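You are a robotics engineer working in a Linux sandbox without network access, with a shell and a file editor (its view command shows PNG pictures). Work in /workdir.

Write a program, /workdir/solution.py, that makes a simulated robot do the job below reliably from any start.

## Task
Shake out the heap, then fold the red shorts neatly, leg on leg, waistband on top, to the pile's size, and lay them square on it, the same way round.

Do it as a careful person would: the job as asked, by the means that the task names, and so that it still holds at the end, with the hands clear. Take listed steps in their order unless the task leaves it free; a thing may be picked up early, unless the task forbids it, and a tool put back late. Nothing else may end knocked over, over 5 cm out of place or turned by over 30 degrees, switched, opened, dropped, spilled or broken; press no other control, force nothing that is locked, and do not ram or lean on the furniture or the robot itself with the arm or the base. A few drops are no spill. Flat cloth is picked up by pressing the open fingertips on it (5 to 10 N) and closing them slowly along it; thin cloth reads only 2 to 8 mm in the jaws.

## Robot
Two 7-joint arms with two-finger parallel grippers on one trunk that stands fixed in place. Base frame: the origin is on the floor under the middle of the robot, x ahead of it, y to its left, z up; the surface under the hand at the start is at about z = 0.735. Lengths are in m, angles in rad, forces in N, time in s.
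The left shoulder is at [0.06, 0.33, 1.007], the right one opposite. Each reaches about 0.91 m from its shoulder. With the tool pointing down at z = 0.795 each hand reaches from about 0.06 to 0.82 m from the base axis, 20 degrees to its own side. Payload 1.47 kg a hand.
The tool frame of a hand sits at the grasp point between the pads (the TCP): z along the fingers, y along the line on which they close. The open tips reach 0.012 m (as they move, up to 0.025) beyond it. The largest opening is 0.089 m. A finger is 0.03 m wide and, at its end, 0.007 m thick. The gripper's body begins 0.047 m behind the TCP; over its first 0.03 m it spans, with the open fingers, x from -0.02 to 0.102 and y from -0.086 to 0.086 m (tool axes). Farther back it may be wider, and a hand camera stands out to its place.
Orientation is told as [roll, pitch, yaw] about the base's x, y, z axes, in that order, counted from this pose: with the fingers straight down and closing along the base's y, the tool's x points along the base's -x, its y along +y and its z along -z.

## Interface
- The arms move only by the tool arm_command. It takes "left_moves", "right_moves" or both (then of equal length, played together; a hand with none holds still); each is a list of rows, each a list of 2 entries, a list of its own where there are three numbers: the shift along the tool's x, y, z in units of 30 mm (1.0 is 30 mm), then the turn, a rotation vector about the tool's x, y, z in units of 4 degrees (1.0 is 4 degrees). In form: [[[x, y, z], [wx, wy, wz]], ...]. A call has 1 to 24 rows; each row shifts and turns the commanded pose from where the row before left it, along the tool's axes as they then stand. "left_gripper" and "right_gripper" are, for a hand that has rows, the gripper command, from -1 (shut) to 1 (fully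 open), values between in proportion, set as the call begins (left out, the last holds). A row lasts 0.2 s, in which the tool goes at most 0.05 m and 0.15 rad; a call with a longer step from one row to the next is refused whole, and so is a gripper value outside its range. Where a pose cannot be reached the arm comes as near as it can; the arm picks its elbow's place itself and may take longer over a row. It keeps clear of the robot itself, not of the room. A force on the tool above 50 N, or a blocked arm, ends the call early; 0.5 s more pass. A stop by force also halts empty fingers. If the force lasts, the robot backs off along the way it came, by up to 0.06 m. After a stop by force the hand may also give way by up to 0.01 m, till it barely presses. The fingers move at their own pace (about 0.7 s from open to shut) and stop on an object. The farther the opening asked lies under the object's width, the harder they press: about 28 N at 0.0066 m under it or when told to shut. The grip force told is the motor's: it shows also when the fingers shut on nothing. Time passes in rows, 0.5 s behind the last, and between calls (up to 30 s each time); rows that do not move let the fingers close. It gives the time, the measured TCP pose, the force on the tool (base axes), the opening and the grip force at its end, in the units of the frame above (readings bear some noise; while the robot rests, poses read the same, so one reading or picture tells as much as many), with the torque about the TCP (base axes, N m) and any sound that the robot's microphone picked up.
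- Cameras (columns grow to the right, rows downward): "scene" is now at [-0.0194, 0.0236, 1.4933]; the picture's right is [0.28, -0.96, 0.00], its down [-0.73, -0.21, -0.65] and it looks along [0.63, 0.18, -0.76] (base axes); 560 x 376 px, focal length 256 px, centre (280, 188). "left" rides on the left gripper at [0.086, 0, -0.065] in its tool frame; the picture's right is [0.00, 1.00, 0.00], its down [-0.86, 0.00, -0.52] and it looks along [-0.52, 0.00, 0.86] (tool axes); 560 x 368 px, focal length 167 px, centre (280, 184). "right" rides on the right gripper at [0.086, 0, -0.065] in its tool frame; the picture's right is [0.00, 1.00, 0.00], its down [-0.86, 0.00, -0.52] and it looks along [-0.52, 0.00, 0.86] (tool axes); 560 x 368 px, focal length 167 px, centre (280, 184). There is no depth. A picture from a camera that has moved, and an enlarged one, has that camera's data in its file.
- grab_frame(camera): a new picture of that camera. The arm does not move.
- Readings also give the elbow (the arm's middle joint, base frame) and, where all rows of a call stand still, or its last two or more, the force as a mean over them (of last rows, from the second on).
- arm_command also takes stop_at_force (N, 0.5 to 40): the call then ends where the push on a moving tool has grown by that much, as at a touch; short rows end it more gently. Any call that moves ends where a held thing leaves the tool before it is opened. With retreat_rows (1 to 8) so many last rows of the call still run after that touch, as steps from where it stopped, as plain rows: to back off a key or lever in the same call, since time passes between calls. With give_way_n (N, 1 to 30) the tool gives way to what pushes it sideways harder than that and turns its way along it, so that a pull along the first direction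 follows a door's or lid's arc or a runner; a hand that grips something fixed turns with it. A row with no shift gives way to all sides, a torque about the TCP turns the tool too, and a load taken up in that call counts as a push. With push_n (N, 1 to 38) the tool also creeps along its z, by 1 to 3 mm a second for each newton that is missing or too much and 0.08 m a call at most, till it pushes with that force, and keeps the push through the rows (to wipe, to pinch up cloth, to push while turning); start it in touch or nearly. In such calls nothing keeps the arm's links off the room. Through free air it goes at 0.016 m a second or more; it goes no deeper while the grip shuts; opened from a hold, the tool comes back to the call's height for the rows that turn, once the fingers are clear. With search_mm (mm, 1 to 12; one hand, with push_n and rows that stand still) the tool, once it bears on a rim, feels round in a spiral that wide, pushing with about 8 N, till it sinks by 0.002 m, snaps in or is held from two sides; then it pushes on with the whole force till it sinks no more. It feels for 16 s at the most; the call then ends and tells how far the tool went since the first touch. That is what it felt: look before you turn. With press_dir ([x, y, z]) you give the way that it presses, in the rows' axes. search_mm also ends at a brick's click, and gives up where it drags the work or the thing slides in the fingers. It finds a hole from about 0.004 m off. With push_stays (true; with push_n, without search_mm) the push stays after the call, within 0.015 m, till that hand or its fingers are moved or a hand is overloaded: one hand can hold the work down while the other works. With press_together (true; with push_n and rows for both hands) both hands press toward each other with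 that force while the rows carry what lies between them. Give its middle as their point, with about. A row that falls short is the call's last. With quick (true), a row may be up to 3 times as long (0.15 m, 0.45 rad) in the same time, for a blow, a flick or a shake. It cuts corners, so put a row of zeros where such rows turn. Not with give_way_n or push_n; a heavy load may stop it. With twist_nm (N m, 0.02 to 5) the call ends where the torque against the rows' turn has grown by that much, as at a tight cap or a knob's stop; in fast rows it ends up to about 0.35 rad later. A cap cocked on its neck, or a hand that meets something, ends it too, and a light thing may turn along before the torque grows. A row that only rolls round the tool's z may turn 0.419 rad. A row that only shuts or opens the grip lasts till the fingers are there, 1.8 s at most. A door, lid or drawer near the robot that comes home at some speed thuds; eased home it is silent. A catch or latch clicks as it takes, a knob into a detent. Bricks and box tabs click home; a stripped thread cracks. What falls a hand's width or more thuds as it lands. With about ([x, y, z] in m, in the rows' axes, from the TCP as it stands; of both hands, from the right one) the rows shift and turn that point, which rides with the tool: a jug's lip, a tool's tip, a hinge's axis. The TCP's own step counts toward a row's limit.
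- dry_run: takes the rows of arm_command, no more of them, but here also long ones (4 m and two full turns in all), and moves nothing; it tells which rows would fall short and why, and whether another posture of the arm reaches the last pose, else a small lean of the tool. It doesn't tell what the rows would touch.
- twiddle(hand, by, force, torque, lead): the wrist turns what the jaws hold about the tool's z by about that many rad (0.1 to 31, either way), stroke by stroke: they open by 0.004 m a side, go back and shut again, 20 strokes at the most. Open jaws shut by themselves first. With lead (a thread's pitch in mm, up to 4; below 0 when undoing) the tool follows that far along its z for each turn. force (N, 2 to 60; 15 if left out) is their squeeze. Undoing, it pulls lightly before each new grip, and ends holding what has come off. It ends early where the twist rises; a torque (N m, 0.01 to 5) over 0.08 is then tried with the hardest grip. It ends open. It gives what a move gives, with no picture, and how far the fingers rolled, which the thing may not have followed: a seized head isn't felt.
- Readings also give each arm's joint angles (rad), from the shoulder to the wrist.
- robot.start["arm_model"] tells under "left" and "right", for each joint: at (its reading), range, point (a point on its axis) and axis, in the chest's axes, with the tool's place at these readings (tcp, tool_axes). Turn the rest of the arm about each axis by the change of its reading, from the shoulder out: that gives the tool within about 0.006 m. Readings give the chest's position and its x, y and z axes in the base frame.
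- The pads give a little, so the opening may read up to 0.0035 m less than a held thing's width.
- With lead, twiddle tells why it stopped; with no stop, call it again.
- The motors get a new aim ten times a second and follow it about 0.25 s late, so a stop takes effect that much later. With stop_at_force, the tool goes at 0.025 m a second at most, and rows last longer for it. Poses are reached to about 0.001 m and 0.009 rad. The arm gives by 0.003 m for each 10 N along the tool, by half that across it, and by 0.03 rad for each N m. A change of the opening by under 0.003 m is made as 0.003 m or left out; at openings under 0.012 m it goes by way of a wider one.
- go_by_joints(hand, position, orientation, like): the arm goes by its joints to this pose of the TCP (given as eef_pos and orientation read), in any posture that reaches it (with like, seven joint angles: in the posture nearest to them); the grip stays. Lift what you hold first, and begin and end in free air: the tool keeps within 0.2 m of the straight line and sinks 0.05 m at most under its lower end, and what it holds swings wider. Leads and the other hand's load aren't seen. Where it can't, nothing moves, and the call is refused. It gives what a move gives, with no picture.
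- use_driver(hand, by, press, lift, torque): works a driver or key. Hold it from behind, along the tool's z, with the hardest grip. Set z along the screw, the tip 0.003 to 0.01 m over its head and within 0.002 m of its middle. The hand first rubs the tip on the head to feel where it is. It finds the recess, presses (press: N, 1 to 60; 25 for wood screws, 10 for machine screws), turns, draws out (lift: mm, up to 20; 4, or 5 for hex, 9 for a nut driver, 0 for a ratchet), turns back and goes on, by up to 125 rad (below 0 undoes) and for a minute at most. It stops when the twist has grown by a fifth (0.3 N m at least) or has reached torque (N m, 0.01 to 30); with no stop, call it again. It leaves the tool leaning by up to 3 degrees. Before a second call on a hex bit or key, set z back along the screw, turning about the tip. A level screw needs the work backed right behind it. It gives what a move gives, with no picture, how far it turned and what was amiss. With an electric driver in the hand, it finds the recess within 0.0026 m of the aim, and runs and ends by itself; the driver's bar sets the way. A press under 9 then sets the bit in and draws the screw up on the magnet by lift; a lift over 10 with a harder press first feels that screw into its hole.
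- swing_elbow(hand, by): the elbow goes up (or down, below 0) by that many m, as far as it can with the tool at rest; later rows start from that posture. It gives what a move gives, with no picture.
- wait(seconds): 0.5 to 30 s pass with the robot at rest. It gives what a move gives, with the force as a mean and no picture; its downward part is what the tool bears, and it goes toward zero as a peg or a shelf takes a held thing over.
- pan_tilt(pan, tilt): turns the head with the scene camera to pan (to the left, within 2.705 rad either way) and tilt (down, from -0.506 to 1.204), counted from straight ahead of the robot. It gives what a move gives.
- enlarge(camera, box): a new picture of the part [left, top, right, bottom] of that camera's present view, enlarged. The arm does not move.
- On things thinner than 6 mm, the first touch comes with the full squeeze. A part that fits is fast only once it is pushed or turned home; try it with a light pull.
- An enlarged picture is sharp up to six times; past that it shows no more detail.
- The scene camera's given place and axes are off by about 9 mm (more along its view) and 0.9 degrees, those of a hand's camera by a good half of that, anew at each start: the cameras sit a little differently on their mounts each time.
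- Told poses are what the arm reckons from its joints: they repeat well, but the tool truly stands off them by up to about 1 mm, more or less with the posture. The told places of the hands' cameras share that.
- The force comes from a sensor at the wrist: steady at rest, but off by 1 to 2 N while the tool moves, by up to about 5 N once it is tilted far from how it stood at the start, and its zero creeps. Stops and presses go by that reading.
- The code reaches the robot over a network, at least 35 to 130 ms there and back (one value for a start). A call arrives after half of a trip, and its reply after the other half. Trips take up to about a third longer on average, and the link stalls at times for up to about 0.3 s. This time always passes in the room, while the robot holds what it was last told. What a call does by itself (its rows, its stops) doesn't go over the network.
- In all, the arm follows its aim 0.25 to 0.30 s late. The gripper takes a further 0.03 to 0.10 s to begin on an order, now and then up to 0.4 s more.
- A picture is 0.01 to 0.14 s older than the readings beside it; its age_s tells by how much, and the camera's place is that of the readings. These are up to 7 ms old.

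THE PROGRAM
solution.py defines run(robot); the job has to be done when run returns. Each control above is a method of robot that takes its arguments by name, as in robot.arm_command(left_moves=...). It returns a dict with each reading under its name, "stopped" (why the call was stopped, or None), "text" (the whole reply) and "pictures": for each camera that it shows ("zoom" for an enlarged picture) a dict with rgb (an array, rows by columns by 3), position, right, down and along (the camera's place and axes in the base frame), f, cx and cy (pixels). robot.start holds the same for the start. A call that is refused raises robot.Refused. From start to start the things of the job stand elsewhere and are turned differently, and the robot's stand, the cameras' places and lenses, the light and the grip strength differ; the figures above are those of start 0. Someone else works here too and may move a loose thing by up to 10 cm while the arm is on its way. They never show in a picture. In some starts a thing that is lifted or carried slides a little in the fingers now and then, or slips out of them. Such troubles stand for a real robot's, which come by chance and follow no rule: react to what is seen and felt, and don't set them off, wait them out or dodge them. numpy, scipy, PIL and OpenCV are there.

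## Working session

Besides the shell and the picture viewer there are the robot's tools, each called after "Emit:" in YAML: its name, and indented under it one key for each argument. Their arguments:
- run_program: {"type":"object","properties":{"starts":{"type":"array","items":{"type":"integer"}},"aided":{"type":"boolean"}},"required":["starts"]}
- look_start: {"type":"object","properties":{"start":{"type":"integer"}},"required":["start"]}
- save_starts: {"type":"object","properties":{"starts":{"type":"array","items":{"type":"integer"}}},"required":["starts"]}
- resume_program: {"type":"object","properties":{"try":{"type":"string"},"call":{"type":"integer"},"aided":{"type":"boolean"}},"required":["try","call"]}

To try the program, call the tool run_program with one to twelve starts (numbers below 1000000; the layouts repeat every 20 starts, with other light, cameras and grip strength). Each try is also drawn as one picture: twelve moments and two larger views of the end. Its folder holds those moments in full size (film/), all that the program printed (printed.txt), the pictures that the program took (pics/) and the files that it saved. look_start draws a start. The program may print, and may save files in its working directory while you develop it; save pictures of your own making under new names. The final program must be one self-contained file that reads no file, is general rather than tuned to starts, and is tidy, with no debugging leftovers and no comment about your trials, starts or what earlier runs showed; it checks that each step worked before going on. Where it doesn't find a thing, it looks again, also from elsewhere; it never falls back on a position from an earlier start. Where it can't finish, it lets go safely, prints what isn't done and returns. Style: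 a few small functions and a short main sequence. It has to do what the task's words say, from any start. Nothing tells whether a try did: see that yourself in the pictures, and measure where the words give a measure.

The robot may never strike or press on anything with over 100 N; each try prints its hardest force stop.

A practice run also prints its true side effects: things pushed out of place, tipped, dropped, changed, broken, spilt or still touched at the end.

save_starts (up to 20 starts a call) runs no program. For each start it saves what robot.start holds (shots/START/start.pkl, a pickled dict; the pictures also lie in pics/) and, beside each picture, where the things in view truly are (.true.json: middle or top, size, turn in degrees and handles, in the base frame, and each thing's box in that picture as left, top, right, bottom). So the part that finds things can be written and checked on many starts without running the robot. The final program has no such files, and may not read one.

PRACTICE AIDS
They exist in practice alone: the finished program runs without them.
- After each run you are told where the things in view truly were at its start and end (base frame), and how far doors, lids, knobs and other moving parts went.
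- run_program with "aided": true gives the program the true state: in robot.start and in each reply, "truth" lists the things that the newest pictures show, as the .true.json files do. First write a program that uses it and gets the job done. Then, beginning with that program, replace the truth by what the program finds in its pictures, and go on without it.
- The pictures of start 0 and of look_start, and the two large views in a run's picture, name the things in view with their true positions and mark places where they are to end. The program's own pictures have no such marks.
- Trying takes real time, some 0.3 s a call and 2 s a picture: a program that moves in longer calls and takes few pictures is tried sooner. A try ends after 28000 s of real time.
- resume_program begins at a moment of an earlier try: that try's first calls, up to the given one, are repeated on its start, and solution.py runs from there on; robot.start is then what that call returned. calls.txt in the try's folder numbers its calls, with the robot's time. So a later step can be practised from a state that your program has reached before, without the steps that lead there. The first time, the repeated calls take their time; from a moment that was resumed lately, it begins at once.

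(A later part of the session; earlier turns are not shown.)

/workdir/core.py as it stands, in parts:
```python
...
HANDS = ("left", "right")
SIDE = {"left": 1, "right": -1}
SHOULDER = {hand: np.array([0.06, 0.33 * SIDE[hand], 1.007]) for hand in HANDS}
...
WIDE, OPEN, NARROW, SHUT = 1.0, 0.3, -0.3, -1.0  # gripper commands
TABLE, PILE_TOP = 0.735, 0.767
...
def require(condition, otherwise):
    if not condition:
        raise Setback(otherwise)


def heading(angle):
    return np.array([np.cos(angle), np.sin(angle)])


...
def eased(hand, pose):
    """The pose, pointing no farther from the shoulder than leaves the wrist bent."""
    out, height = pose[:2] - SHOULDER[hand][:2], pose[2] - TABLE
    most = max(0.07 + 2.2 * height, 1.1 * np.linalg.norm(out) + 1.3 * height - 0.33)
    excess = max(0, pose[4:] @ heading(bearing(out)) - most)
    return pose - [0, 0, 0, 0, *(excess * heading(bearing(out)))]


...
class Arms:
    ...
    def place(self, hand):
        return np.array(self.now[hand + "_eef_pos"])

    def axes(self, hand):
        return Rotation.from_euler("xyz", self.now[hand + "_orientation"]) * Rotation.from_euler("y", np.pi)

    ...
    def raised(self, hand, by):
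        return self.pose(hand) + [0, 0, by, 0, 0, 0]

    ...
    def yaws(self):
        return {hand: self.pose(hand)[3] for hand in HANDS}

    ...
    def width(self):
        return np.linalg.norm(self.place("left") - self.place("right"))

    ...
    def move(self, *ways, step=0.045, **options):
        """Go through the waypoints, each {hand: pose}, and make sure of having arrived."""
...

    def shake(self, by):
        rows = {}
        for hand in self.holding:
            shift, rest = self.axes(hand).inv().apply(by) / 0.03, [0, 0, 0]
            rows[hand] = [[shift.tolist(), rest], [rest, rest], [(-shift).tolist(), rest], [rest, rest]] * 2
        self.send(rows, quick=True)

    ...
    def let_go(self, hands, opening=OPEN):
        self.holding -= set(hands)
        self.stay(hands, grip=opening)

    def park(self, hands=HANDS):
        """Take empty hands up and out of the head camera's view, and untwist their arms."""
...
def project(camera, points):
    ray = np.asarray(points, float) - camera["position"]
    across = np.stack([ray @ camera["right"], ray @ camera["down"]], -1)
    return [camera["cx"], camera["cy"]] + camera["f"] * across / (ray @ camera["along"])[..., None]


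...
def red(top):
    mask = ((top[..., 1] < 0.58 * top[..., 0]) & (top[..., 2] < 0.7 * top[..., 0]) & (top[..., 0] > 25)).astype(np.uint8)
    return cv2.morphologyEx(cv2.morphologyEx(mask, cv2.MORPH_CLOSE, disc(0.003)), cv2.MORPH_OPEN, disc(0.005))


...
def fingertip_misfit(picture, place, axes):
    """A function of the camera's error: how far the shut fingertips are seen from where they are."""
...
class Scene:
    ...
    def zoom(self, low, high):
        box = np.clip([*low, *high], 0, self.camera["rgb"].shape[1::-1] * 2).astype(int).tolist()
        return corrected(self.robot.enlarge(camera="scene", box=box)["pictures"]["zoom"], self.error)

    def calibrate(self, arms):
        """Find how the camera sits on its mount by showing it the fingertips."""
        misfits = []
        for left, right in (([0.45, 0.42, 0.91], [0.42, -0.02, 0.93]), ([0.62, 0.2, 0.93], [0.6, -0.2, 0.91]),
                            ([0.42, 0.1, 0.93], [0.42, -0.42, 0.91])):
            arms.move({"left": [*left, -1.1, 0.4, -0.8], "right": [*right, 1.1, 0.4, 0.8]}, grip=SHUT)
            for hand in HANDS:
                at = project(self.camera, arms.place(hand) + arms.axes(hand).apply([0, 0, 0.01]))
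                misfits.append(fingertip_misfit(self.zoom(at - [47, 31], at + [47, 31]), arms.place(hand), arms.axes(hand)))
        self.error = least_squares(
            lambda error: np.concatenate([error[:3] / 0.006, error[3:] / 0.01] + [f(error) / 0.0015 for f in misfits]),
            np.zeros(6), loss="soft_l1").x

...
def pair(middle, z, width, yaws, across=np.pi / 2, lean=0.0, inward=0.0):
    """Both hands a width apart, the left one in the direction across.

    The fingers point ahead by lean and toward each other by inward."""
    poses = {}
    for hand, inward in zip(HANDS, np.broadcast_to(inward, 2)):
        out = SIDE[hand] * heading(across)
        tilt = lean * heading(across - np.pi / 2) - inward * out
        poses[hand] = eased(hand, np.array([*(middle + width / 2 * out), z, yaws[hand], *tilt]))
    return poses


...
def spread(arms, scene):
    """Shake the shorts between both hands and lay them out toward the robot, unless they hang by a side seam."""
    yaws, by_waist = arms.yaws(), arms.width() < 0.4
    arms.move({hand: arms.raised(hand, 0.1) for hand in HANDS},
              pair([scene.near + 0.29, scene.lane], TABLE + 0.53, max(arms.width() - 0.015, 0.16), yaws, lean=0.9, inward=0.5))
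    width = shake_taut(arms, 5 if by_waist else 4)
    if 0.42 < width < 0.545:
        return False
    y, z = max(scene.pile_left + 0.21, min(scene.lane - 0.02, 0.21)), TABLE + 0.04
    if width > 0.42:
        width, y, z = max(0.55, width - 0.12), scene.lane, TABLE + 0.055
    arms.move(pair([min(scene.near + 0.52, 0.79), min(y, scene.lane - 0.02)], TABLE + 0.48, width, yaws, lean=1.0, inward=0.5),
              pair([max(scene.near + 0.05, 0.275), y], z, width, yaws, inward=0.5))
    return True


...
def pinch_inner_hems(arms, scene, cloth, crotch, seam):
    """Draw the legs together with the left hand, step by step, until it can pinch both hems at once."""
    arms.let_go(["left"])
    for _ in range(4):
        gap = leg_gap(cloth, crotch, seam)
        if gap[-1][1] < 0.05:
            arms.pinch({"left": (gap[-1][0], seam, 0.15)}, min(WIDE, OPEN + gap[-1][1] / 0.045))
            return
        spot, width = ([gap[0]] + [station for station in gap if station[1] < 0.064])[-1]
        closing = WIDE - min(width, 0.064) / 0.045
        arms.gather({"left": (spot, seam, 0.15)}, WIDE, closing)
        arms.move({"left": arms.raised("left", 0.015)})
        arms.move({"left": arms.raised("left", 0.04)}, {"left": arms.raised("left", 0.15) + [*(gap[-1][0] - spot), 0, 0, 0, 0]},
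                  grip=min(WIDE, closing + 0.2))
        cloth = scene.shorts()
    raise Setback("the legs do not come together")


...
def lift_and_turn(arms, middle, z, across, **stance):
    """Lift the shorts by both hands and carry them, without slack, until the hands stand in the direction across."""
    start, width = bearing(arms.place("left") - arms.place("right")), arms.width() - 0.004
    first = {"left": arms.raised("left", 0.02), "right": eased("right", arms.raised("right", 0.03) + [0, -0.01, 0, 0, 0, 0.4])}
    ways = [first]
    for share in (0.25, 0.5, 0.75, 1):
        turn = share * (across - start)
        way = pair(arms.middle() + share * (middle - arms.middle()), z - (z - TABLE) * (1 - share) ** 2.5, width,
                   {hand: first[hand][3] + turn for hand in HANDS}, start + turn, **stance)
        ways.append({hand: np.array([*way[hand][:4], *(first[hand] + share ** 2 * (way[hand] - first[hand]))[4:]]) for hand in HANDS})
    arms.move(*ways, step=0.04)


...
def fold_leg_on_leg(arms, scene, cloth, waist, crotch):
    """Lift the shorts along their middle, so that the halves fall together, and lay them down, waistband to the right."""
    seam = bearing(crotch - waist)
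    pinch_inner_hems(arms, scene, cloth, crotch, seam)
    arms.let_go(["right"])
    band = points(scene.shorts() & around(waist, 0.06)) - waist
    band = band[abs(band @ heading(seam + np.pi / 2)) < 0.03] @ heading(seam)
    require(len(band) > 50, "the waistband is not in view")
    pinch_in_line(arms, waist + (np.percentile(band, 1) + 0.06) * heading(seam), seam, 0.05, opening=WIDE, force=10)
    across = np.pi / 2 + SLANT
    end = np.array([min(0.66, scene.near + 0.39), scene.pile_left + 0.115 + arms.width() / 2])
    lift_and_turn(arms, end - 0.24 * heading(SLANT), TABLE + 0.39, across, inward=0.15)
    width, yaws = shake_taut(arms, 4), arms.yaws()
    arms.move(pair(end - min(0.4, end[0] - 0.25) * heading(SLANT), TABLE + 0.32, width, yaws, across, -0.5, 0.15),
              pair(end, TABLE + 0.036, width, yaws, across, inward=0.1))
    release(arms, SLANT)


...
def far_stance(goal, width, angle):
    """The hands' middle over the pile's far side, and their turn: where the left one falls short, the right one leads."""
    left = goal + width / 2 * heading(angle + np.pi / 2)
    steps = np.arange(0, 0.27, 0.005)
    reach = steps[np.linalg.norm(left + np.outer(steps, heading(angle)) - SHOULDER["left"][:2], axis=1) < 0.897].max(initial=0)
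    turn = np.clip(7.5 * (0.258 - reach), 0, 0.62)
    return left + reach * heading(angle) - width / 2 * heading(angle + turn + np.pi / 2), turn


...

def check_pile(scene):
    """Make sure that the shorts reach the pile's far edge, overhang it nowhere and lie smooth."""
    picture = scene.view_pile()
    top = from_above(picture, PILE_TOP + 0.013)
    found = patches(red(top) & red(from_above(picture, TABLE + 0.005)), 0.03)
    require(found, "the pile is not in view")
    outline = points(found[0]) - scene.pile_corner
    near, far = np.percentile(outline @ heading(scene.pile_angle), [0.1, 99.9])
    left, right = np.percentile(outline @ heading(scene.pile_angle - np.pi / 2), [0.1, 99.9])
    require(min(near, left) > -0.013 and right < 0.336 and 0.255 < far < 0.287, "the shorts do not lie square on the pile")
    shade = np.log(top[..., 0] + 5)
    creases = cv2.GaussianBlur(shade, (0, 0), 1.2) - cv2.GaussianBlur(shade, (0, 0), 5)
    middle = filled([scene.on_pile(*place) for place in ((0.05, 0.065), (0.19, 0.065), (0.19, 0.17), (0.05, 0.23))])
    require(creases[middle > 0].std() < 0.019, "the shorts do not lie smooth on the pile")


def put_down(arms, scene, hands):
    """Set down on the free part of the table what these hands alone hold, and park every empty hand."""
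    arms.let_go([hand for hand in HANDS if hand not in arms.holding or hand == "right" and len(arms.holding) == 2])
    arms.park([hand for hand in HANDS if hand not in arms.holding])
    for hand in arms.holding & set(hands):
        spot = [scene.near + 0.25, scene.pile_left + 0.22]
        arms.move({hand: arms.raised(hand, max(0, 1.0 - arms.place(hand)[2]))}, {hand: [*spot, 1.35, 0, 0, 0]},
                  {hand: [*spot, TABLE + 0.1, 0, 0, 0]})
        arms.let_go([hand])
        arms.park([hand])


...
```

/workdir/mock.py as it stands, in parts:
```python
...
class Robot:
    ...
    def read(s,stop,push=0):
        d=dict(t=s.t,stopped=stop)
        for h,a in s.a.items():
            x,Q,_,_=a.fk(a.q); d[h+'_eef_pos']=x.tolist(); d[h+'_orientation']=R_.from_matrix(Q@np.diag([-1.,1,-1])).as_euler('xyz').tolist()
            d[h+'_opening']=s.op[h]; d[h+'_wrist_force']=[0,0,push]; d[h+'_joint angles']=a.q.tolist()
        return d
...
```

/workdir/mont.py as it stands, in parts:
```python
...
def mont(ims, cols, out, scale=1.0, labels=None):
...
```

```bash
cd /workdir && cp core.py core_015b.py && python3 - <<'EOF'
s = open('core.py').read()
def rep(a, b):
    global s
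    assert s.count(a) == 1, (s.count(a), a)
    s = s.replace(a, b)
rep('''    mask = ((top[..., 1] < 0.58 * top[..., 0]) & (top[..., 2] < 0.7 * top[..., 0]) & (top[..., 0] > 25)).astype(np.uint8)
''', '''    r, g, b = np.moveaxis(top, -1, 0)
    mask = ((g < 0.58 * r) & (b < 0.7 * r) & (r > 25)).astype(np.uint8)
''')
rep('''                at = project(self.camera, arms.place(hand) + arms.axes(hand).apply([0, 0, 0.01]))
                misfits.append(fingertip_misfit(self.zoom(at - [47, 31], at + [47, 31]), arms.place(hand), arms.axes(hand)))
''', '''                place, axes = arms.place(hand), arms.axes(hand)
                at = project(self.camera, place + axes.apply([0, 0, 0.01]))
                misfits.append(fingertip_misfit(self.zoom(at - [47, 31], at + [47, 31]), place, axes))
''')
rep('''    for hand, inward in zip(HANDS, np.broadcast_to(inward, 2)):
        out = SIDE[hand] * heading(across)
        tilt = lean * heading(across - np.pi / 2) - inward * out
''', '''    for hand, toward in zip(HANDS, np.broadcast_to(inward, 2)):
        out = SIDE[hand] * heading(across)
        tilt = lean * heading(across - np.pi / 2) - toward * out
''')
rep('''    yaws, by_waist = arms.yaws(), arms.width() < 0.4
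    arms.move({hand: arms.raised(hand, 0.1) for hand in HANDS},
              pair([scene.near + 0.29, scene.lane], TABLE + 0.53, max(arms.width() - 0.015, 0.16), yaws, lean=0.9, inward=0.5))
''', '''    yaws, by_waist, slack = arms.yaws(), arms.width() < 0.4, max(arms.width() - 0.015, 0.16)
    arms.move({hand: arms.raised(hand, 0.1) for hand in HANDS},
              pair([scene.near + 0.29, scene.lane], TABLE + 0.53, slack, yaws, lean=0.9, inward=0.5))
''')
rep('''    arms.move(pair([min(scene.near + 0.52, 0.79), min(y, scene.lane - 0.02)], TABLE + 0.48, width, yaws, lean=1.0, inward=0.5),
''', '''    far = [min(scene.near + 0.52, 0.79), min(y, scene.lane - 0.02)]
    arms.move(pair(far, TABLE + 0.48, width, yaws, lean=1.0, inward=0.5),
''')
rep('''        arms.move({"left": arms.raised("left", 0.04)}, {"left": arms.raised("left", 0.15) + [*(gap[-1][0] - spot), 0, 0, 0, 0]},
                  grip=min(WIDE, closing + 0.2))
''', '''        onward = arms.raised("left", 0.15) + [*(gap[-1][0] - spot), 0, 0, 0, 0]
        arms.move({"left": arms.raised("left", 0.04)}, {"left": onward}, grip=min(WIDE, closing + 0.2))
''')
rep('''    first = {"left": arms.raised("left", 0.02), "right": eased("right", arms.raised("right", 0.03) + [0, -0.01, 0, 0, 0, 0.4])}
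''', '''    first = {"left": arms.raised("left", 0.02),
             "right": eased("right", arms.raised("right", 0.03) + [0, -0.01, 0, 0, 0, 0.4])}
''')
rep('''        ways.append({hand: np.array([*way[hand][:4], *(first[hand] + share ** 2 * (way[hand] - first[hand]))[4:]]) for hand in HANDS})
''', '''        for hand in HANDS:
            way[hand][4:] = first[hand][4:] + share ** 2 * (way[hand][4:] - first[hand][4:])
        ways.append(way)
''')
rep('''    reach = steps[np.linalg.norm(left + np.outer(steps, heading(angle)) - SHOULDER["left"][:2], axis=1) < 0.897].max(initial=0)
''', '''    spans = np.linalg.norm(left + np.outer(steps, heading(angle)) - SHOULDER["left"][:2], axis=1)
    reach = steps[spans < 0.897].max(initial=0)
''')
rep('''    require(min(near, left) > -0.013 and right < 0.336 and 0.255 < far < 0.287, "the shorts do not lie square on the pile")
''', '''    require(min(near, left) > -0.013 and right < 0.336 and 0.255 < far < 0.287,
            "the shorts do not lie square on the pile")
''')
rep('''    """Lift the shorts along their middle, so that the halves fall together, and lay them down, waistband to the right."""
''', '''    """Lift the shorts along their middle, so that the halves fall together, and lay them down waistband right."""
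''')
rep('''    """Set down on the free part of the table what these hands alone hold, and park every empty hand."""
    arms.let_go([hand for hand in HANDS if hand not in arms.holding or hand == "right" and len(arms.holding) == 2])
    arms.park([hand for hand in HANDS if hand not in arms.holding])
''', '''    """Leave the shorts to one hand and park the other; if it is one of these hands, set them down on the table."""
    keeper = min(arms.holding, default=None)
    spare = [hand for hand in HANDS if hand != keeper]
    arms.let_go(spare)
    arms.park(spare)
''')
rep('''    def shake(self, by):
''', '''    def shake(self, by):
        """Flick the hands that hold the shorts by that much and back, twice."""
''')
rep('''def check_pile(scene):''', '''def check_pile(scene):''')
open('core.py','w').write(s)
EOF
awk 'length>120{print FILENAME": "FNR": "length}' core.py; python3 -m pyflakes core.py 2>&1 | head; time python3 mock.py 2>&1 | tail -30
```

```text
core.py: 662: 122
python3.13: No module named pyflakes
0 done 237
1 done 236
2 BAD 226.0 fold_onto_pile {'err': 0.0, 'arm': 0.027, 'body': 0.098, 'low': 0.091, 'wall': 0.244, 'dq': 0.214} l[0.32, -0.03, 0.81, -1.3, 0.29, -0.11] q[1.0, 0.1, -0.0, 2.5, -0.6, 0.3, 0.2] r[0.34, -0.26, 0.81, 1.59, 0.02, -0.0] q[0.3, -0.3, -0.0, 2.9, -0.0, 0.5, -1.3]
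2 BAD 227.8 fold_onto_pile/release {'err': 0.0, 'arm': 0.026, 'body': 0.098, 'low': 0.099, 'wall': 0.493, 'dq': 0.213} l[0.27, -0.04, 0.86, -1.3, 0.29, -0.11] q[1.1, -0.1, 0.0, 2.6, -0.5, 0.5, 0.2] r[0.29, -0.26, 0.86, 1.59, -0.07, -0.06] q[0.3, -0.6, 0.0, 2.9, -0.0, 0.9, -1.3]
2 BAD 233.2 fold_onto_pile/release/park {'err': 0.0, 'arm': 0.028, 'body': 0.117, 'low': 0.162, 'wall': 0.367, 'dq': 0.159} l[0.4, 0.63, 1.02, 0.0, -0.0, 0.0] q[-0.6, -0.1, -0.1, 2.0, -0.0, 1.2, -0.7] r[0.4, -0.63, 1.02, -0.0, -0.0, -0.0] q[-0.7, -0.1, -0.0, 2.0, -0.0, 1.2, -0.7]
2 done 233
3 done 236
4 done 243
5 done 238
6 done 237
7 BAD 159.8 pinch_inner_hems/pinch/gather {'err': 0.0, 'arm': 0.274, 'body': 0.113, 'low': 0.054, 'wall': 0.057, 'dq': 0.166} l[0.7, 0.03, 0.77, 0.02, 0.05, 0.0] q[0.5, 1.0, -0.0, 1.0, -0.0, 1.0, 0.5]
7 BAD 166.6 fold_leg_on_leg/pinch_in_line {'err': 0.0, 'arm': 0.286, 'body': 0.112, 'low': 0.041, 'wall': 0.057, 'dq': 0.133} l[0.7, 0.04, 0.78, 0.02, 0.05, -0.65] q[0.1, 0.9, 0.3, 1.4, 0.6, 0.7, -0.2] r[0.28, -0.15, 0.82, 1.57, -0.25, 0.4] q[0.5, -0.3, -0.0, 2.8, 0.7, 0.8, -1.7]
7 BAD 171.2 pinch_in_line/pinch/gather {'err': 0.0, 'arm': 0.153, 'body': 0.112, 'low': 0.041, 'wall': 0.057, 'dq': 0.159} r[0.32, 0.02, 0.77, 0.02, 0.05, 0.0] q[1.0, 0.3, -0.0, 2.4, -0.1, 0.5, 1.0]
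7 BAD 180.8 fold_leg_on_leg/lift_and_turn {'err': 0.0, 'arm': 0.178, 'body': 0.18, 'low': 0.047, 'wall': 0.057, 'dq': 0.296} l[0.32, 0.22, 1.12, 1.75, 0.03, -0.15] q[0.2, -0.7, 0.1, 2.2, 0.2, 1.6, 2.0] r[0.4, -0.14, 1.12, 1.75, -0.03, 0.15] q[0.5, -0.3, -0.1, 1.9, 0.1, 1.5, -1.3]
7 done 235
8 done 235
9 done 234
10 done 241
11 done 238
12 BAD 230.0 fold_onto_pile {'err': 0.008, 'arm': 0.051, 'body': 0.149, 'low': 0.076, 'wall': 0.166, 'dq': 0.181} l[0.44, -0.29, 0.81, -1.26, 0.56, -0.22] q[1.2, 0.8, -0.2, 1.5, -0.7, 0.5, 0.4] r[0.51, -0.5, 0.81, 1.85, 0.39, 0.21] q[-0.6, 0.2, 0.2, 2.4, 0.8, 0.4, -3.0]
12 BAD 231.8 fold_onto_pile/release {'err': 0.015, 'arm': 0.054, 'body': 0.107, 'low': 0.084, 'wall': 0.43, 'dq': 0.142} l[0.39, -0.3, 0.86, -1.26, 0.56, -0.22] q[1.3, 0.7, -0.1, 1.5, -0.7, 0.6, 0.4] r[0.47, -0.51, 0.86, 1.84, 0.39, 0.21] q[-0.7, -0.0, 0.1, 2.5, 0.7, 0.6, -3.0]
12 done 237
13 BAD 230.6 fold_onto_pile/release {'err': 0.011, 'arm': 0.055, 'body': 0.084, 'low': 0.084, 'wall': 0.457, 'dq': 0.155} l[0.35, -0.27, 0.86, -1.25, 0.56, -0.21] q[1.3, 0.6, -0.1, 1.7, -0.8, 0.6, 0.6] r[0.43, -0.48, 0.86, 1.89, 0.33, 0.23] q[-0.5, -0.1, -0.0, 2.6, 0.7, 0.6, -2.9]
13 done 236
14 done 238
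15 done 236
16 done 236
17 done 237
18 done 238
19 done 235
real	2m33.618s
user	2m32.850s
sys	0m0.799s
```

```bash
cd /workdir && sed -n 662p core.py && python3 - <<'EOF'
s = open('core.py').read()
a='''    """The hands' middle over the pile's far side, and their turn: where the left one falls short, the right one leads."""'''
b='''    """The hands' middle over the pile's far side, and their turn: if the left one falls short, the right leads."""'''
assert a in s
open('core.py','w').write(s.replace(a,b))
EOF
awk 'length>120{print FILENAME": "FNR": "length}' core.py; cp core.py solution.py; cp core.py core_016.py; python3 -c "import solution"
```

```text
    """The hands' middle over the pile's far side, and their turn: where the left one falls short, the right one leads."""
```

Emit:
run_program:
  starts: [44,50,51,42,47,52,53,46,55,43,41,48]

```text
start 44: the program ran to its end; ended at 339 s after 145 calls; force stops 0; side effects: none; picture: runs/016_start44/film.png
truly, at the start (base frame, m): red football shorts middle [0.531, 0.019, 0.768], its own corners (two of the hem, then the upper outer ends) [[0.48, 0.029, 0.736], [0.485, -0.089, 0.736], [0.594, -0.103, 0.739], [0.621, 0.046, 0.738]], the middle of its top edge [0.55, -0.058, 0.736], 18% lying open; folded red shorts middle [0.609, -0.428, 0.759], turned -99.0 degrees; folded red shorts middle [0.605, -0.419, 0.743], turned -102.0 degrees
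truly, at the end (base frame, m): red football shorts middle [0.599, -0.42, 0.779], its own corners (two of the hem, then the upper outer ends) [[0.617, -0.561, 0.77], [0.641, -0.585, 0.781], [0.747, -0.475, 0.771], [0.712, -0.449, 0.808]], the middle of its top edge [0.742, -0.294, 0.777], 31% lying open; folded red shorts middle [0.609, -0.428, 0.759], turned -99.0 degrees; folded red shorts middle [0.605, -0.419, 0.743], turned -102.0 degrees
truly, parts that move: light switch rocker turns from -7 (shut) to 7 (open) degrees: 7 at the start, 7 to 7 on the way, 7 at the end

start 50: the program ran to its end; ended at 457 s after 195 calls; force stops 0; side effects: none; picture: runs/016_start50/film.png
truly, at the start (base frame, m): red football shorts middle [0.581, 0.019, 0.768], its own corners (two of the hem, then the upper outer ends) [[0.53, 0.029, 0.736], [0.535, -0.089, 0.736], [0.644, -0.103, 0.739], [0.671, 0.047, 0.738]], the middle of its top edge [0.6, -0.058, 0.736], 18% lying open; folded red shorts middle [0.664, -0.326, 0.759], turned -97.0 degrees; folded red shorts middle [0.657, -0.319, 0.743], turned -99.0 degrees
truly, at the end (base frame, m): red football shorts middle [0.653, -0.326, 0.779], its own corners (two of the hem, then the upper outer ends) [[0.712, -0.496, 0.769], [0.694, -0.452, 0.768], [0.773, -0.389, 0.795], [0.791, -0.375, 0.773]], the middle of its top edge [0.805, -0.208, 0.782], 30% lying open
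truly, parts that move: light switch rocker turns from -7 (shut) to 7 (open) degrees: 7 at the start, 7 to 7 on the way, 7 at the end

start 51: the program ran to its end; ended at 261 s after 117 calls; force stops 0; side effects: none; picture: runs/016_start51/film.png
truly, at the start (base frame, m): red football shorts middle [0.531, 0.119, 0.768], its own corners (two of the hem, then the upper outer ends) [[0.48, 0.129, 0.736], [0.485, 0.011, 0.736], [0.594, -0.003, 0.739], [0.621, 0.146, 0.738]], the middle of its top edge [0.55, 0.042, 0.736], 18% lying open; folded red shorts middle [0.62, -0.32, 0.759], turned -111.0 degrees; folded red shorts middle [0.626, -0.306, 0.743], turned -114.0 degrees
truly, at the end (base frame, m): red football shorts middle [0.608, -0.308, 0.779], its own corners (two of the hem, then the upper outer ends) [[0.582, -0.447, 0.769], [0.618, -0.5, 0.759], [0.722, -0.404, 0.769], [0.725, -0.382, 0.796]], the middle of its top edge [0.78, -0.225, 0.771], 30% lying open
truly, parts that move: light switch rocker turns from -7 (shut) to 7 (open) degrees: 7 at the start, 7 to 7 on the way, 7 at the end

start 42: the program ran to its end; ended at 523 s after 224 calls; force stops 0; side effects: none; picture: runs/016_start42/film.png
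truly, at the start (base frame, m): red football shorts middle [0.481, 0.219, 0.768], its own corners (two of the hem, then the upper outer ends) [[0.43, 0.229, 0.736], [0.435, 0.111, 0.736], [0.544, 0.097, 0.739], [0.571, 0.246, 0.738]], the middle of its top edge [0.5, 0.142, 0.736], 18% lying open; folded red shorts middle [0.451, -0.158, 0.759], turned -86.0 degrees; folded red shorts middle [0.444, -0.158, 0.743], turned -88.0 degrees
truly, at the end (base frame, m): red football shorts middle [0.435, -0.153, 0.778], its own corners (two of the hem, then the upper outer ends) [[0.543, -0.292, 0.77], [0.498, -0.312, 0.772], [0.556, -0.169, 0.808], [0.554, -0.197, 0.771]], the middle of its top edge [0.577, -0.054, 0.768], 31% lying open; towel middle [0.747, 0.618, 0.753], its own corners [[0.785, 0.657, 0.736], [0.828, 0.549, 0.736], [0.767, 0.504, 0.736], [0.673, 0.679, 0.736]], 30% lying open
truly, parts that move: light switch rocker turns from -7 (shut) to 7 (open) degrees: 7 at the start, 7 to 7 on the way, 7 at the end
Setback: the shorts do not lie smooth on the pile

start 47: the program ran to its end; ended at 636 s after 270 calls; force stops 0; side effects: none; picture: runs/016_start47/film.png
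truly, at the start (base frame, m): red football shorts middle [0.431, 0.019, 0.768], its own corners (two of the hem, then the upper outer ends) [[0.38, 0.029, 0.736], [0.385, -0.089, 0.736], [0.494, -0.103, 0.739], [0.521, 0.046, 0.738]], the middle of its top edge [0.45, -0.058, 0.736], 18% lying open; folded red shorts middle [0.463, -0.397, 0.759], turned -99.0 degrees; folded red shorts middle [0.458, -0.388, 0.743], turned -101.0 degrees
truly, at the end (base frame, m): red football shorts middle [0.45, -0.385, 0.779], its own corners (two of the hem, then the upper outer ends) [[0.499, -0.557, 0.784], [0.469, -0.541, 0.768], [0.566, -0.439, 0.792], [0.588, -0.441, 0.771]], the middle of its top edge [0.611, -0.288, 0.788], 30% lying open; folded red shorts middle [0.463, -0.397, 0.759], turned -99.0 degrees; folded red shorts middle [0.458, -0.388, 0.743], turned -101.0 degrees
truly, parts that move: light switch rocker turns from -7 (shut) to 7 (open) degrees: 7 at the start, 7 to 7 on the way, 7 at the end
Setback: the cloth slipped from the fingers

start 52: the program ran to its end; ended at 273 s after 122 calls; force stops 0; side effects: none; picture: runs/016_start52/film.png
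truly, at the start (base frame, m): red football shorts middle [0.529, 0.051, 0.768], its own corners (two of the hem, then the upper outer ends) [[0.58, 0.042, 0.736], [0.575, 0.159, 0.736], [0.466, 0.173, 0.739], [0.439, 0.024, 0.738]], the middle of its top edge [0.51, 0.128, 0.736], 18% lying open; folded red shorts middle [0.592, -0.368, 0.759], turned -70.0 degrees; folded red shorts middle [0.58, -0.358, 0.743], turned -73.0 degrees
truly, at the end (base frame, m): red football shorts middle [0.578, -0.36, 0.78], its own corners (two of the hem, then the upper outer ends) [[0.677, -0.484, 0.77], [0.713, -0.473, 0.772], [0.733, -0.336, 0.776], [0.712, -0.333, 0.798]], the middle of its top edge [0.647, -0.181, 0.783], 30% lying open; folded red shorts middle [0.592, -0.368, 0.759], turned -70.0 degrees; folded red shorts middle [0.58, -0.358, 0.743], turned -73.0 degrees
truly, parts that move: light switch rocker turns from -7 (shut) to 7 (open) degrees: 7 at the start, 7 to 7 on the way, 7 at the end

start 53: the program ran to its end; ended at 715 s after 301 calls; force stops 0; side effects: none; picture: runs/016_start53/film.png
truly, at the start (base frame, m): red football shorts middle [0.529, 0.051, 0.768], its own corners (two of the hem, then the upper outer ends) [[0.58, 0.041, 0.736], [0.575, 0.159, 0.736], [0.466, 0.173, 0.739], [0.439, 0.024, 0.738]], the middle of its top edge [0.51, 0.128, 0.736], 18% lying open; folded red shorts middle [0.552, -0.335, 0.759], turned -70.0 degrees; folded red shorts middle [0.539, -0.325, 0.743], turned -72.0 degrees
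truly, at the end (base frame, m): red football shorts middle [0.543, -0.334, 0.78], its own corners (two of the hem, then the upper outer ends) [[0.628, -0.449, 0.769], [0.673, -0.451, 0.761], [0.69, -0.316, 0.772], [0.645, -0.309, 0.802]], the middle of its top edge [0.598, -0.154, 0.772], 31% lying open; folded red shorts middle [0.552, -0.335, 0.759], turned -70.0 degrees; folded red shorts middle [0.539, -0.325, 0.743], turned -72.0 degrees
truly, parts that move: light switch rocker turns from -7 (shut) to 7 (open) degrees: 7 at the start, 7 to 7 on the way, 7 at the end
Setback: the shorts do not lie square on the pile

start 46: the program ran to its end; ended at 566 s after 242 calls; force stops 0; side effects: none; picture: runs/016_start46/film.png
truly, at the start (base frame, m): red football shorts middle [0.581, 0.219, 0.768], its own corners (two of the hem, then the upper outer ends) [[0.53, 0.229, 0.736], [0.535, 0.111, 0.736], [0.644, 0.097, 0.739], [0.671, 0.247, 0.738]], the middle of its top edge [0.6, 0.142, 0.736], 18% lying open; folded red shorts middle [0.581, -0.174, 0.759], turned -74.0 degrees; folded red shorts middle [0.572, -0.167, 0.743], turned -76.0 degrees
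truly, at the end (base frame, m): red football shorts middle [0.57, -0.169, 0.779], its own corners (two of the hem, then the upper outer ends) [[0.605, -0.296, 0.769], [0.71, -0.269, 0.743], [0.705, -0.201, 0.784], [0.702, -0.124, 0.783]], the middle of its top edge [0.653, -0.025, 0.769], 30% lying open
truly, parts that move: light switch rocker turns from -7 (shut) to 7 (open) degrees: 7 at the start, 7 to 7 on the way, 7 at the end
Setback: the shorts do not lie smooth on the pile

start 55: the program ran to its end; ended at 245 s after 108 calls; force stops 0; side effects: none; picture: runs/016_start55/film.png
truly, at the start (base frame, m): red football shorts middle [0.529, 0.051, 0.768], its own corners (two of the hem, then the upper outer ends) [[0.58, 0.042, 0.736], [0.575, 0.159, 0.736], [0.466, 0.173, 0.739], [0.439, 0.024, 0.738]], the middle of its top edge [0.51, 0.128, 0.736], 18% lying open; folded red shorts middle [0.621, -0.307, 0.759], turned -99.0 degrees; folded red shorts middle [0.617, -0.299, 0.743], turned -102.0 degrees
truly, at the end (base frame, m): red football shorts middle [0.61, -0.292, 0.778], its own corners (two of the hem, then the upper outer ends) [[0.648, -0.449, 0.769], [0.652, -0.469, 0.771], [0.75, -0.353, 0.764], [0.718, -0.366, 0.794]], the middle of its top edge [0.756, -0.182, 0.792], 30% lying open

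start 43: the program ran to its end; ended at 260 s after 120 calls; force stops 0; side effects: none; picture: runs/016_start43/film.png
truly, at the start (base frame, m): red football shorts middle [0.529, 0.051, 0.768], its own corners (two of the hem, then the upper outer ends) [[0.58, 0.042, 0.736], [0.575, 0.159, 0.736], [0.466, 0.173, 0.739], [0.439, 0.024, 0.738]], the middle of its top edge [0.51, 0.128, 0.736], 18% lying open; folded red shorts middle [0.543, -0.326, 0.759], turned -110.0 degrees; folded red shorts middle [0.548, -0.313, 0.743], turned -113.0 degrees
truly, at the end (base frame, m): red football shorts middle [0.53, -0.314, 0.778], its own corners (two of the hem, then the upper outer ends) [[0.52, -0.483, 0.769], [0.553, -0.492, 0.767], [0.656, -0.399, 0.783], [0.636, -0.376, 0.8]], the middle of its top edge [0.695, -0.221, 0.782], 31% lying open; folded red shorts middle [0.543, -0.326, 0.759], turned -110.0 degrees; folded red shorts middle [0.548, -0.313, 0.743], turned -113.0 degrees

start 41: the program ran to its end; ended at 328 s after 145 calls; force stops 0; side effects: none; picture: runs/016_start41/film.png
truly, at the start (base frame, m): red football shorts middle [0.529, 0.051, 0.768], its own corners (two of the hem, then the upper outer ends) [[0.58, 0.042, 0.736], [0.575, 0.159, 0.736], [0.466, 0.173, 0.739], [0.439, 0.024, 0.738]], the middle of its top edge [0.51, 0.128, 0.736], 18% lying open; folded red shorts middle [0.579, -0.278, 0.759], turned -83.0 degrees; folded red shorts middle [0.572, -0.276, 0.743], turned -86.0 degrees
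truly, at the end (base frame, m): red football shorts middle [0.563, -0.268, 0.778], its own corners (two of the hem, then the upper outer ends) [[0.621, -0.416, 0.773], [0.671, -0.416, 0.769], [0.715, -0.281, 0.771], [0.688, -0.265, 0.797]], the middle of its top edge [0.667, -0.099, 0.785], 31% lying open
truly, parts that move: light switch rocker turns from -7 (shut) to 7 (open) degrees: 7 at the start, 7 to 7 on the way, 7 at the end

start 48: the program ran to its end; ended at 398 s after 170 calls; force stops 0; side effects: none; picture: runs/016_start48/film.png
truly, at the start (base frame, m): red football shorts middle [0.529, 0.151, 0.768], its own corners (two of the hem, then the upper outer ends) [[0.58, 0.141, 0.736], [0.575, 0.259, 0.736], [0.466, 0.273, 0.739], [0.439, 0.124, 0.738]], the middle of its top edge [0.51, 0.228, 0.736], 18% lying open; folded red shorts middle [0.591, -0.164, 0.759], turned -86.0 degrees; folded red shorts middle [0.584, -0.163, 0.743], turned -89.0 degrees
truly, at the end (base frame, m): red football shorts middle [0.578, -0.151, 0.778], its own corners (two of the hem, then the upper outer ends) [[0.637, -0.307, 0.777], [0.661, -0.295, 0.777], [0.732, -0.186, 0.783], [0.701, -0.18, 0.806]], the middle of its top edge [0.698, 0.0, 0.779], 31% lying open
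truly, parts that move: light switch rocker turns from -7 (shut) to 7 (open) degrees: 7 at the start, 7 to 7 on the way, 7 at the end
```

```bash
cd /workdir && ls runs/016_start44 runs/016_start44/pics runs/016_start44/film && cat runs/016_start44/printed.txt | head; cat mont.py; cat t_fin.py | head -60
```

```text
runs/016_start44:
calls.txt
film
film.png
pics
printed.txt
solution.py

runs/016_start44/film:
00_0s.png
01_15s.png
02_40s.png
03_56s.png
04_74s.png
05_107s.png
06_133s.png
07_168s.png
08_201s.png
09_240s.png
10_303s.png
11_339s.png

runs/016_start44/pics:
000_left.json
000_left.png
000_right.json
000_right.png
000_scene.json
000_scene.png
002_scene.json
002_scene.png
006_zoom.json
006_zoom.png
007_zoom.json
007_zoom.png
009_zoom.json
009_zoom.png
010_zoom.json
010_zoom.png
013_zoom.json
013_zoom.png
014_zoom.json
014_zoom.png
018_scene.json
018_scene.png
019_zoom.json
019_zoom.png
020_zoom.json
020_zoom.png
029_zoom.json
029_zoom.png
030_zoom.json
030_zoom.png
043_zoom.json
043_zoom.png
044_zoom.json
044_zoom.png
057_zoom.json
057_zoom.png
073_zoom.json
073_zoom.png
074_zoom.json
074_zoom.png
086_zoom.json
086_zoom.png
088_zoom.json
088_zoom.png
101_zoom.json
101_zoom.png
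103_zoom.json
103_zoom.png
118_zoom.json
118_zoom.png
128_zoom.json
128_zoom.png
136_zoom.json
136_zoom.png
153_zoom.json
153_zoom.png
154_zoom.json
154_zoom.png
179_zoom.json
179_zoom.png
import sys, numpy as np
from PIL import Image, ImageDraw
def mont(ims, cols, out, scale=1.0, labels=None):
    ims=[Image.fromarray(i) if isinstance(i,np.ndarray) else (Image.open(i).convert('RGB') if isinstance(i,str) else i) for i in ims]
    w=int(max(i.width for i in ims)*scale); h=int(max(i.height for i in ims)*scale)
    rows=(len(ims)+cols-1)//cols
    M=Image.new('RGB',(w*cols,h*rows))
    for k,i in enumerate(ims):
        j=i.resize((int(i.width*scale),int(i.height*scale)),Image.LANCZOS)
        if labels: ImageDraw.Draw(j).text((4,4),str(labels[k]),fill=(255,255,0))
        M.paste(j,((k%cols)*w,(k//cols)*h))
    M.save(out)
if __name__=='__main__':
    out=sys.argv[1]; cols=int(sys.argv[2]); sc=float(sys.argv[3]); f=sys.argv[4:]
    mont(f,cols,out,sc,[x.split('/')[-1] for x in f])
"""final check measures against the truth"""
import glob,pickle,sys,numpy as np,cv2,core as C
from pf import true_pile
from mont import mont
ims=[];lab=[]
for r in sorted([x for a in sys.argv[1:] for x in glob.glob(a)],key=lambda x:(x[:8],int(x.split('start')[-1].split('_')[0]))):
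    fs=sorted(glob.glob(r+'/look*'))
    for j in range(2,len(fs)):
        if not(fs[j].endswith('_pile.pkl') and 'let_go' in fs[j-1] and 'stay' in fs[j-2]): continue
        d=pickle.load(open(fs[j],'rb')); s=pickle.load(open(fs[j-1],'rb'))['scene']; cam=d['cam']
        t=[t for t in d['truth'] if 'football' in t['name']][0]; o,a=true_pile(fs[j]); Q=np.array(t['own_corners']+t['corners']+[t['neck']])[:,:2]-o
        U,V=C.heading(s['pile_angle']),C.heading(s['pile_angle']-np.pi/2)
        out=[]
        for zs in ((0.74,0.78),(0.767,0.80)):
            m=C.red(C.from_above(cam,zs[0]))&C.red(C.from_above(cam,zs[1])); m=C.patches(m,0.03)[0]; P=C.points(m)-s['pile_corner']
            out.append('v %4.0f %4.0f u %4.0f %4.0f'%tuple(1e3*np.array([*np.percentile(P@V,[0.1,99.9]),*np.percentile(P@U,[0.1,99.9])])))
        top=C.from_above(cam,0.785); g=np.log(top[...,0]+5); hp=cv2.GaussianBlur(g,(0,0),1.2)-cv2.GaussianBlur(g,(0,0),5)
        g2=np.log(top[...,1]+5)-g; hp2=cv2.GaussianBlur(g2,(0,0),1.2)-cv2.GaussianBlur(g2,(0,0),5)
        inner=C.filled([s['pile_corner']+u*U+v*V for u,v in((0.05,0.065),(0.19,0.065),(0.19,0.17),(0.05,0.23))])>0
        print(r[5:].ljust(12),'true v %4.0f %4.0f u %4.0f %4.0f'%tuple(1e3*np.array([(Q@C.heading(a-np.pi/2)).min(),(Q@C.heading(a-np.pi/2)).max(),(Q@C.heading(a)).min(),(Q@C.heading(a)).max()])),'top',t['top_z'],'|',' | '.join(out),'| wr %.1f %.1f'%(hp[inner].std()*1e3,hp2[inner].std()*1e3),
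              '| pile err',np.round([(s['pile_corner']-o)@V*1e3,(s['pile_corner']-o)@U*1e3,np.degrees(s['pile_angle']-a)],1))
```

View /workdir/runs/016_start44/film.png

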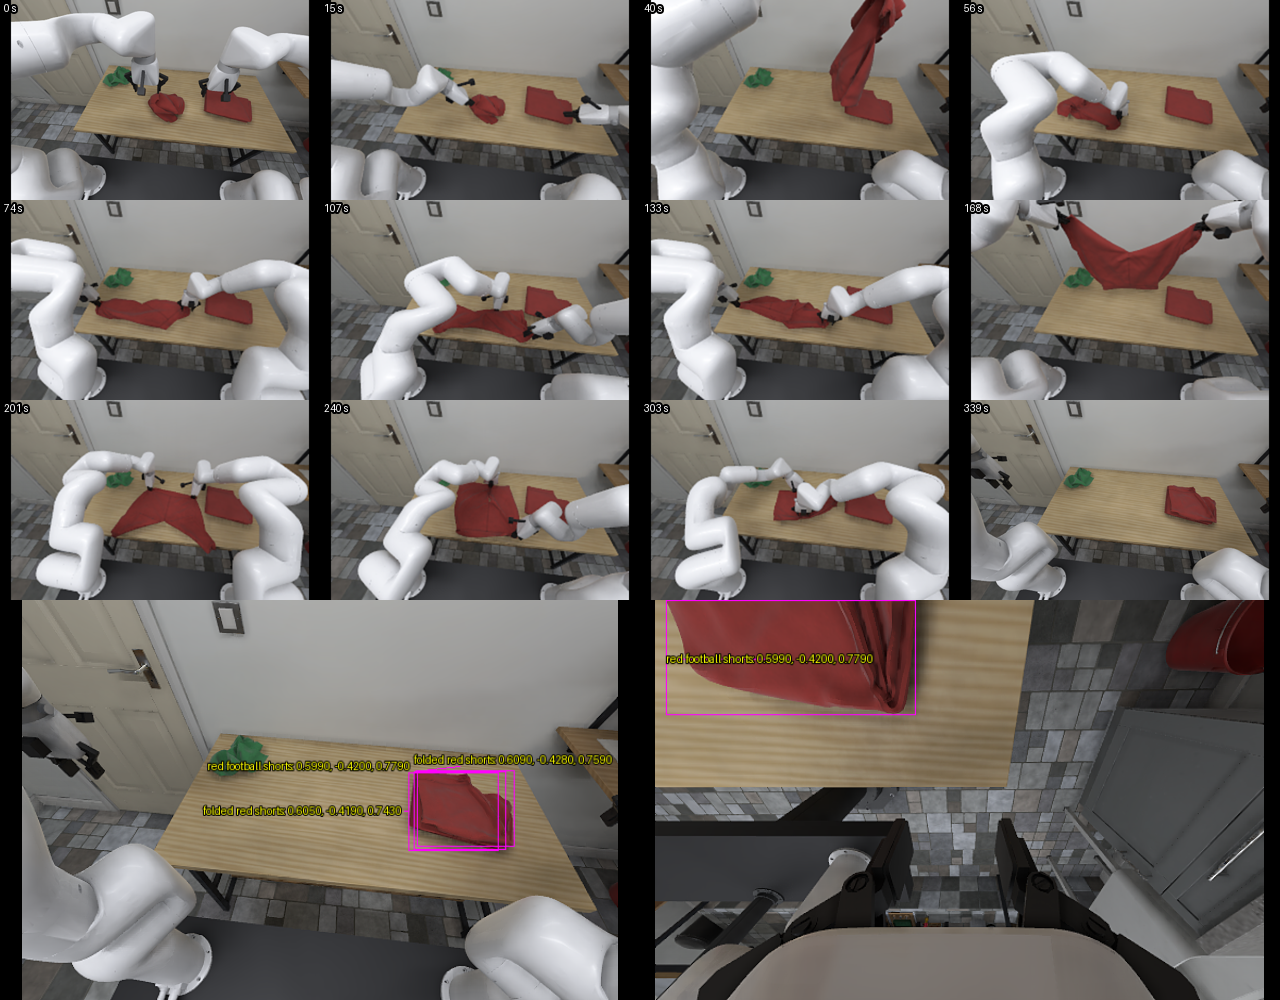

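```bash
cd /workdir && cat > fin016.py <<'EOF'
import glob, json, sys, numpy as np, cv2
from PIL import Image
import core as C
from mont import mont
D={
44:([0.609,-0.428],-99,[0.599,-0.42],[[0.617,-0.561,0.77],[0.641,-0.585,0.781],[0.747,-0.475,0.771],[0.712,-0.449,0.808],[0.742,-0.294,0.777]]),
50:([0.664,-0.326],-97,[0.653,-0.326],[[0.712,-0.496,0.769],[0.694,-0.452,0.768],[0.773,-0.389,0.795],[0.791,-0.375,0.773],[0.805,-0.208,0.782]]),
51:([0.62,-0.32],-111,[0.608,-0.308],[[0.582,-0.447,0.769],[0.618,-0.5,0.759],[0.722,-0.404,0.769],[0.725,-0.382,0.796],[0.78,-0.225,0.771]]),
42:([0.451,-0.158],-86,[0.435,-0.153],[[0.543,-0.292,0.77],[0.498,-0.312,0.772],[0.556,-0.169,0.808],[0.554,-0.197,0.771],[0.577,-0.054,0.768]]),
47:([0.463,-0.397],-99,[0.45,-0.385],[[0.499,-0.557,0.784],[0.469,-0.541,0.768],[0.566,-0.439,0.792],[0.588,-0.441,0.771],[0.611,-0.288,0.788]]),
52:([0.592,-0.368],-70,[0.578,-0.36],[[0.677,-0.484,0.77],[0.713,-0.473,0.772],[0.733,-0.336,0.776],[0.712,-0.333,0.798],[0.647,-0.181,0.783]]),
53:([0.552,-0.335],-70,[0.543,-0.334],[[0.628,-0.449,0.769],[0.673,-0.451,0.761],[0.69,-0.316,0.772],[0.645,-0.309,0.802],[0.598,-0.154,0.772]]),
46:([0.581,-0.174],-74,[0.57,-0.169],[[0.605,-0.296,0.769],[0.71,-0.269,0.743],[0.705,-0.201,0.784],[0.702,-0.124,0.783],[0.653,-0.025,0.769]]),
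55:([0.621,-0.307],-99,[0.61,-0.292],[[0.648,-0.449,0.769],[0.652,-0.469,0.771],[0.75,-0.353,0.764],[0.718,-0.366,0.794],[0.756,-0.182,0.792]]),
43:([0.543,-0.326],-110,[0.53,-0.314],[[0.52,-0.483,0.769],[0.553,-0.492,0.767],[0.656,-0.399,0.783],[0.636,-0.376,0.8],[0.695,-0.221,0.782]]),
41:([0.579,-0.278],-83,[0.563,-0.268],[[0.621,-0.416,0.773],[0.671,-0.416,0.769],[0.715,-0.281,0.771],[0.688,-0.265,0.797],[0.667,-0.099,0.785]]),
48:([0.591,-0.164],-86,[0.578,-0.151],[[0.637,-0.307,0.777],[0.661,-0.295,0.777],[0.732,-0.186,0.783],[0.701,-0.18,0.806],[0.698,0.0,0.779]]),
}
def show(D, run):
    ims=[];lab=[]
    for k,(c,yaw,mid,P) in D.items():
        a=np.radians(yaw+90); U,V=C.heading(a),C.heading(a-np.pi/2)
        o=np.array(c)-0.139*U-0.1585*V
        P=np.array(P); Q=P[:,:2]-o
        m=np.array(mid)-c
        print(k,'mid du %4.0f dv %4.0f'%(m@U*1e3,m@V*1e3),' | '.join('%4.0f %4.0f %3.0f'%(q@U*1e3,q@V*1e3,(z-0.767)*1e3) for q,z in zip(Q,P[:,2])))
        f=sorted(glob.glob(f'runs/{run}_start{k}/pics/*_zoom.png'))[-1]
        ims.append(Image.open(f).convert('RGB')); lab.append(k)
    return ims,lab
if __name__=='__main__':
    ims,lab=show(D,'016')
    print(ims[0].size)
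    mont(ims[:6],3,'view/a.png',1.0,lab[:6]); mont(ims[6:],3,'view/b.png',1.0,lab[6:])
EOF
python3 fin016.py
```

```text
44 mid du  -11 dv   -6  168  289   3 |  195  309  14 |  283  183   4 |  244  163  41 |  249    5  10
50 mid du  -11 dv    1  207  321   2 |  184  280   1 |  255  208  28 |  271  192   6 |  265   24  15
51 mid du  -16 dv   -7  149  291   2 |  202  327  -8 |  264  200   2 |  259  179  29 |  254   12   4
42 mid du  -16 dv   -6  221  299   3 |  175  315   5 |  243  177  41 |  239  205   4 |  272   64   1
47 mid du  -15 dv  -10  200  311  17 |  167  300   1 |  247  184  25 |  269  182   4 |  268   28  21
52 mid du  -10 dv  -12  179  297   3 |  217  299   5 |  282  177   9 |  264  167  31 |  255    2  16
53 mid du   -8 dv   -4  171  292   2 |  213  309  -6 |  275  188   5 |  235  166  35 |  244    4   5
46 mid du   -9 dv   -8  128  282   2 |  237  285 -24 |  251  219  17 |  269  144  16 |  249   35   2
55 mid du  -13 dv  -13  188  295   2 |  195  314   4 |  274  184  -3 |  244  202  27 |  253   14  25
43 mid du  -16 dv   -7  171  314   2 |  205  311   0 |  270  188  16 |  243  174  33 |  246    8  15
41 mid du  -15 dv  -12  164  301   6 |  213  307   2 |  274  178   4 |  249  159  30 |  248   -8  18
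48 mid du  -12 dv  -14  175  304  10 |  200  294  10 |  278  190  16 |  248  182  39 |  257    2  12
(560, 376)
```

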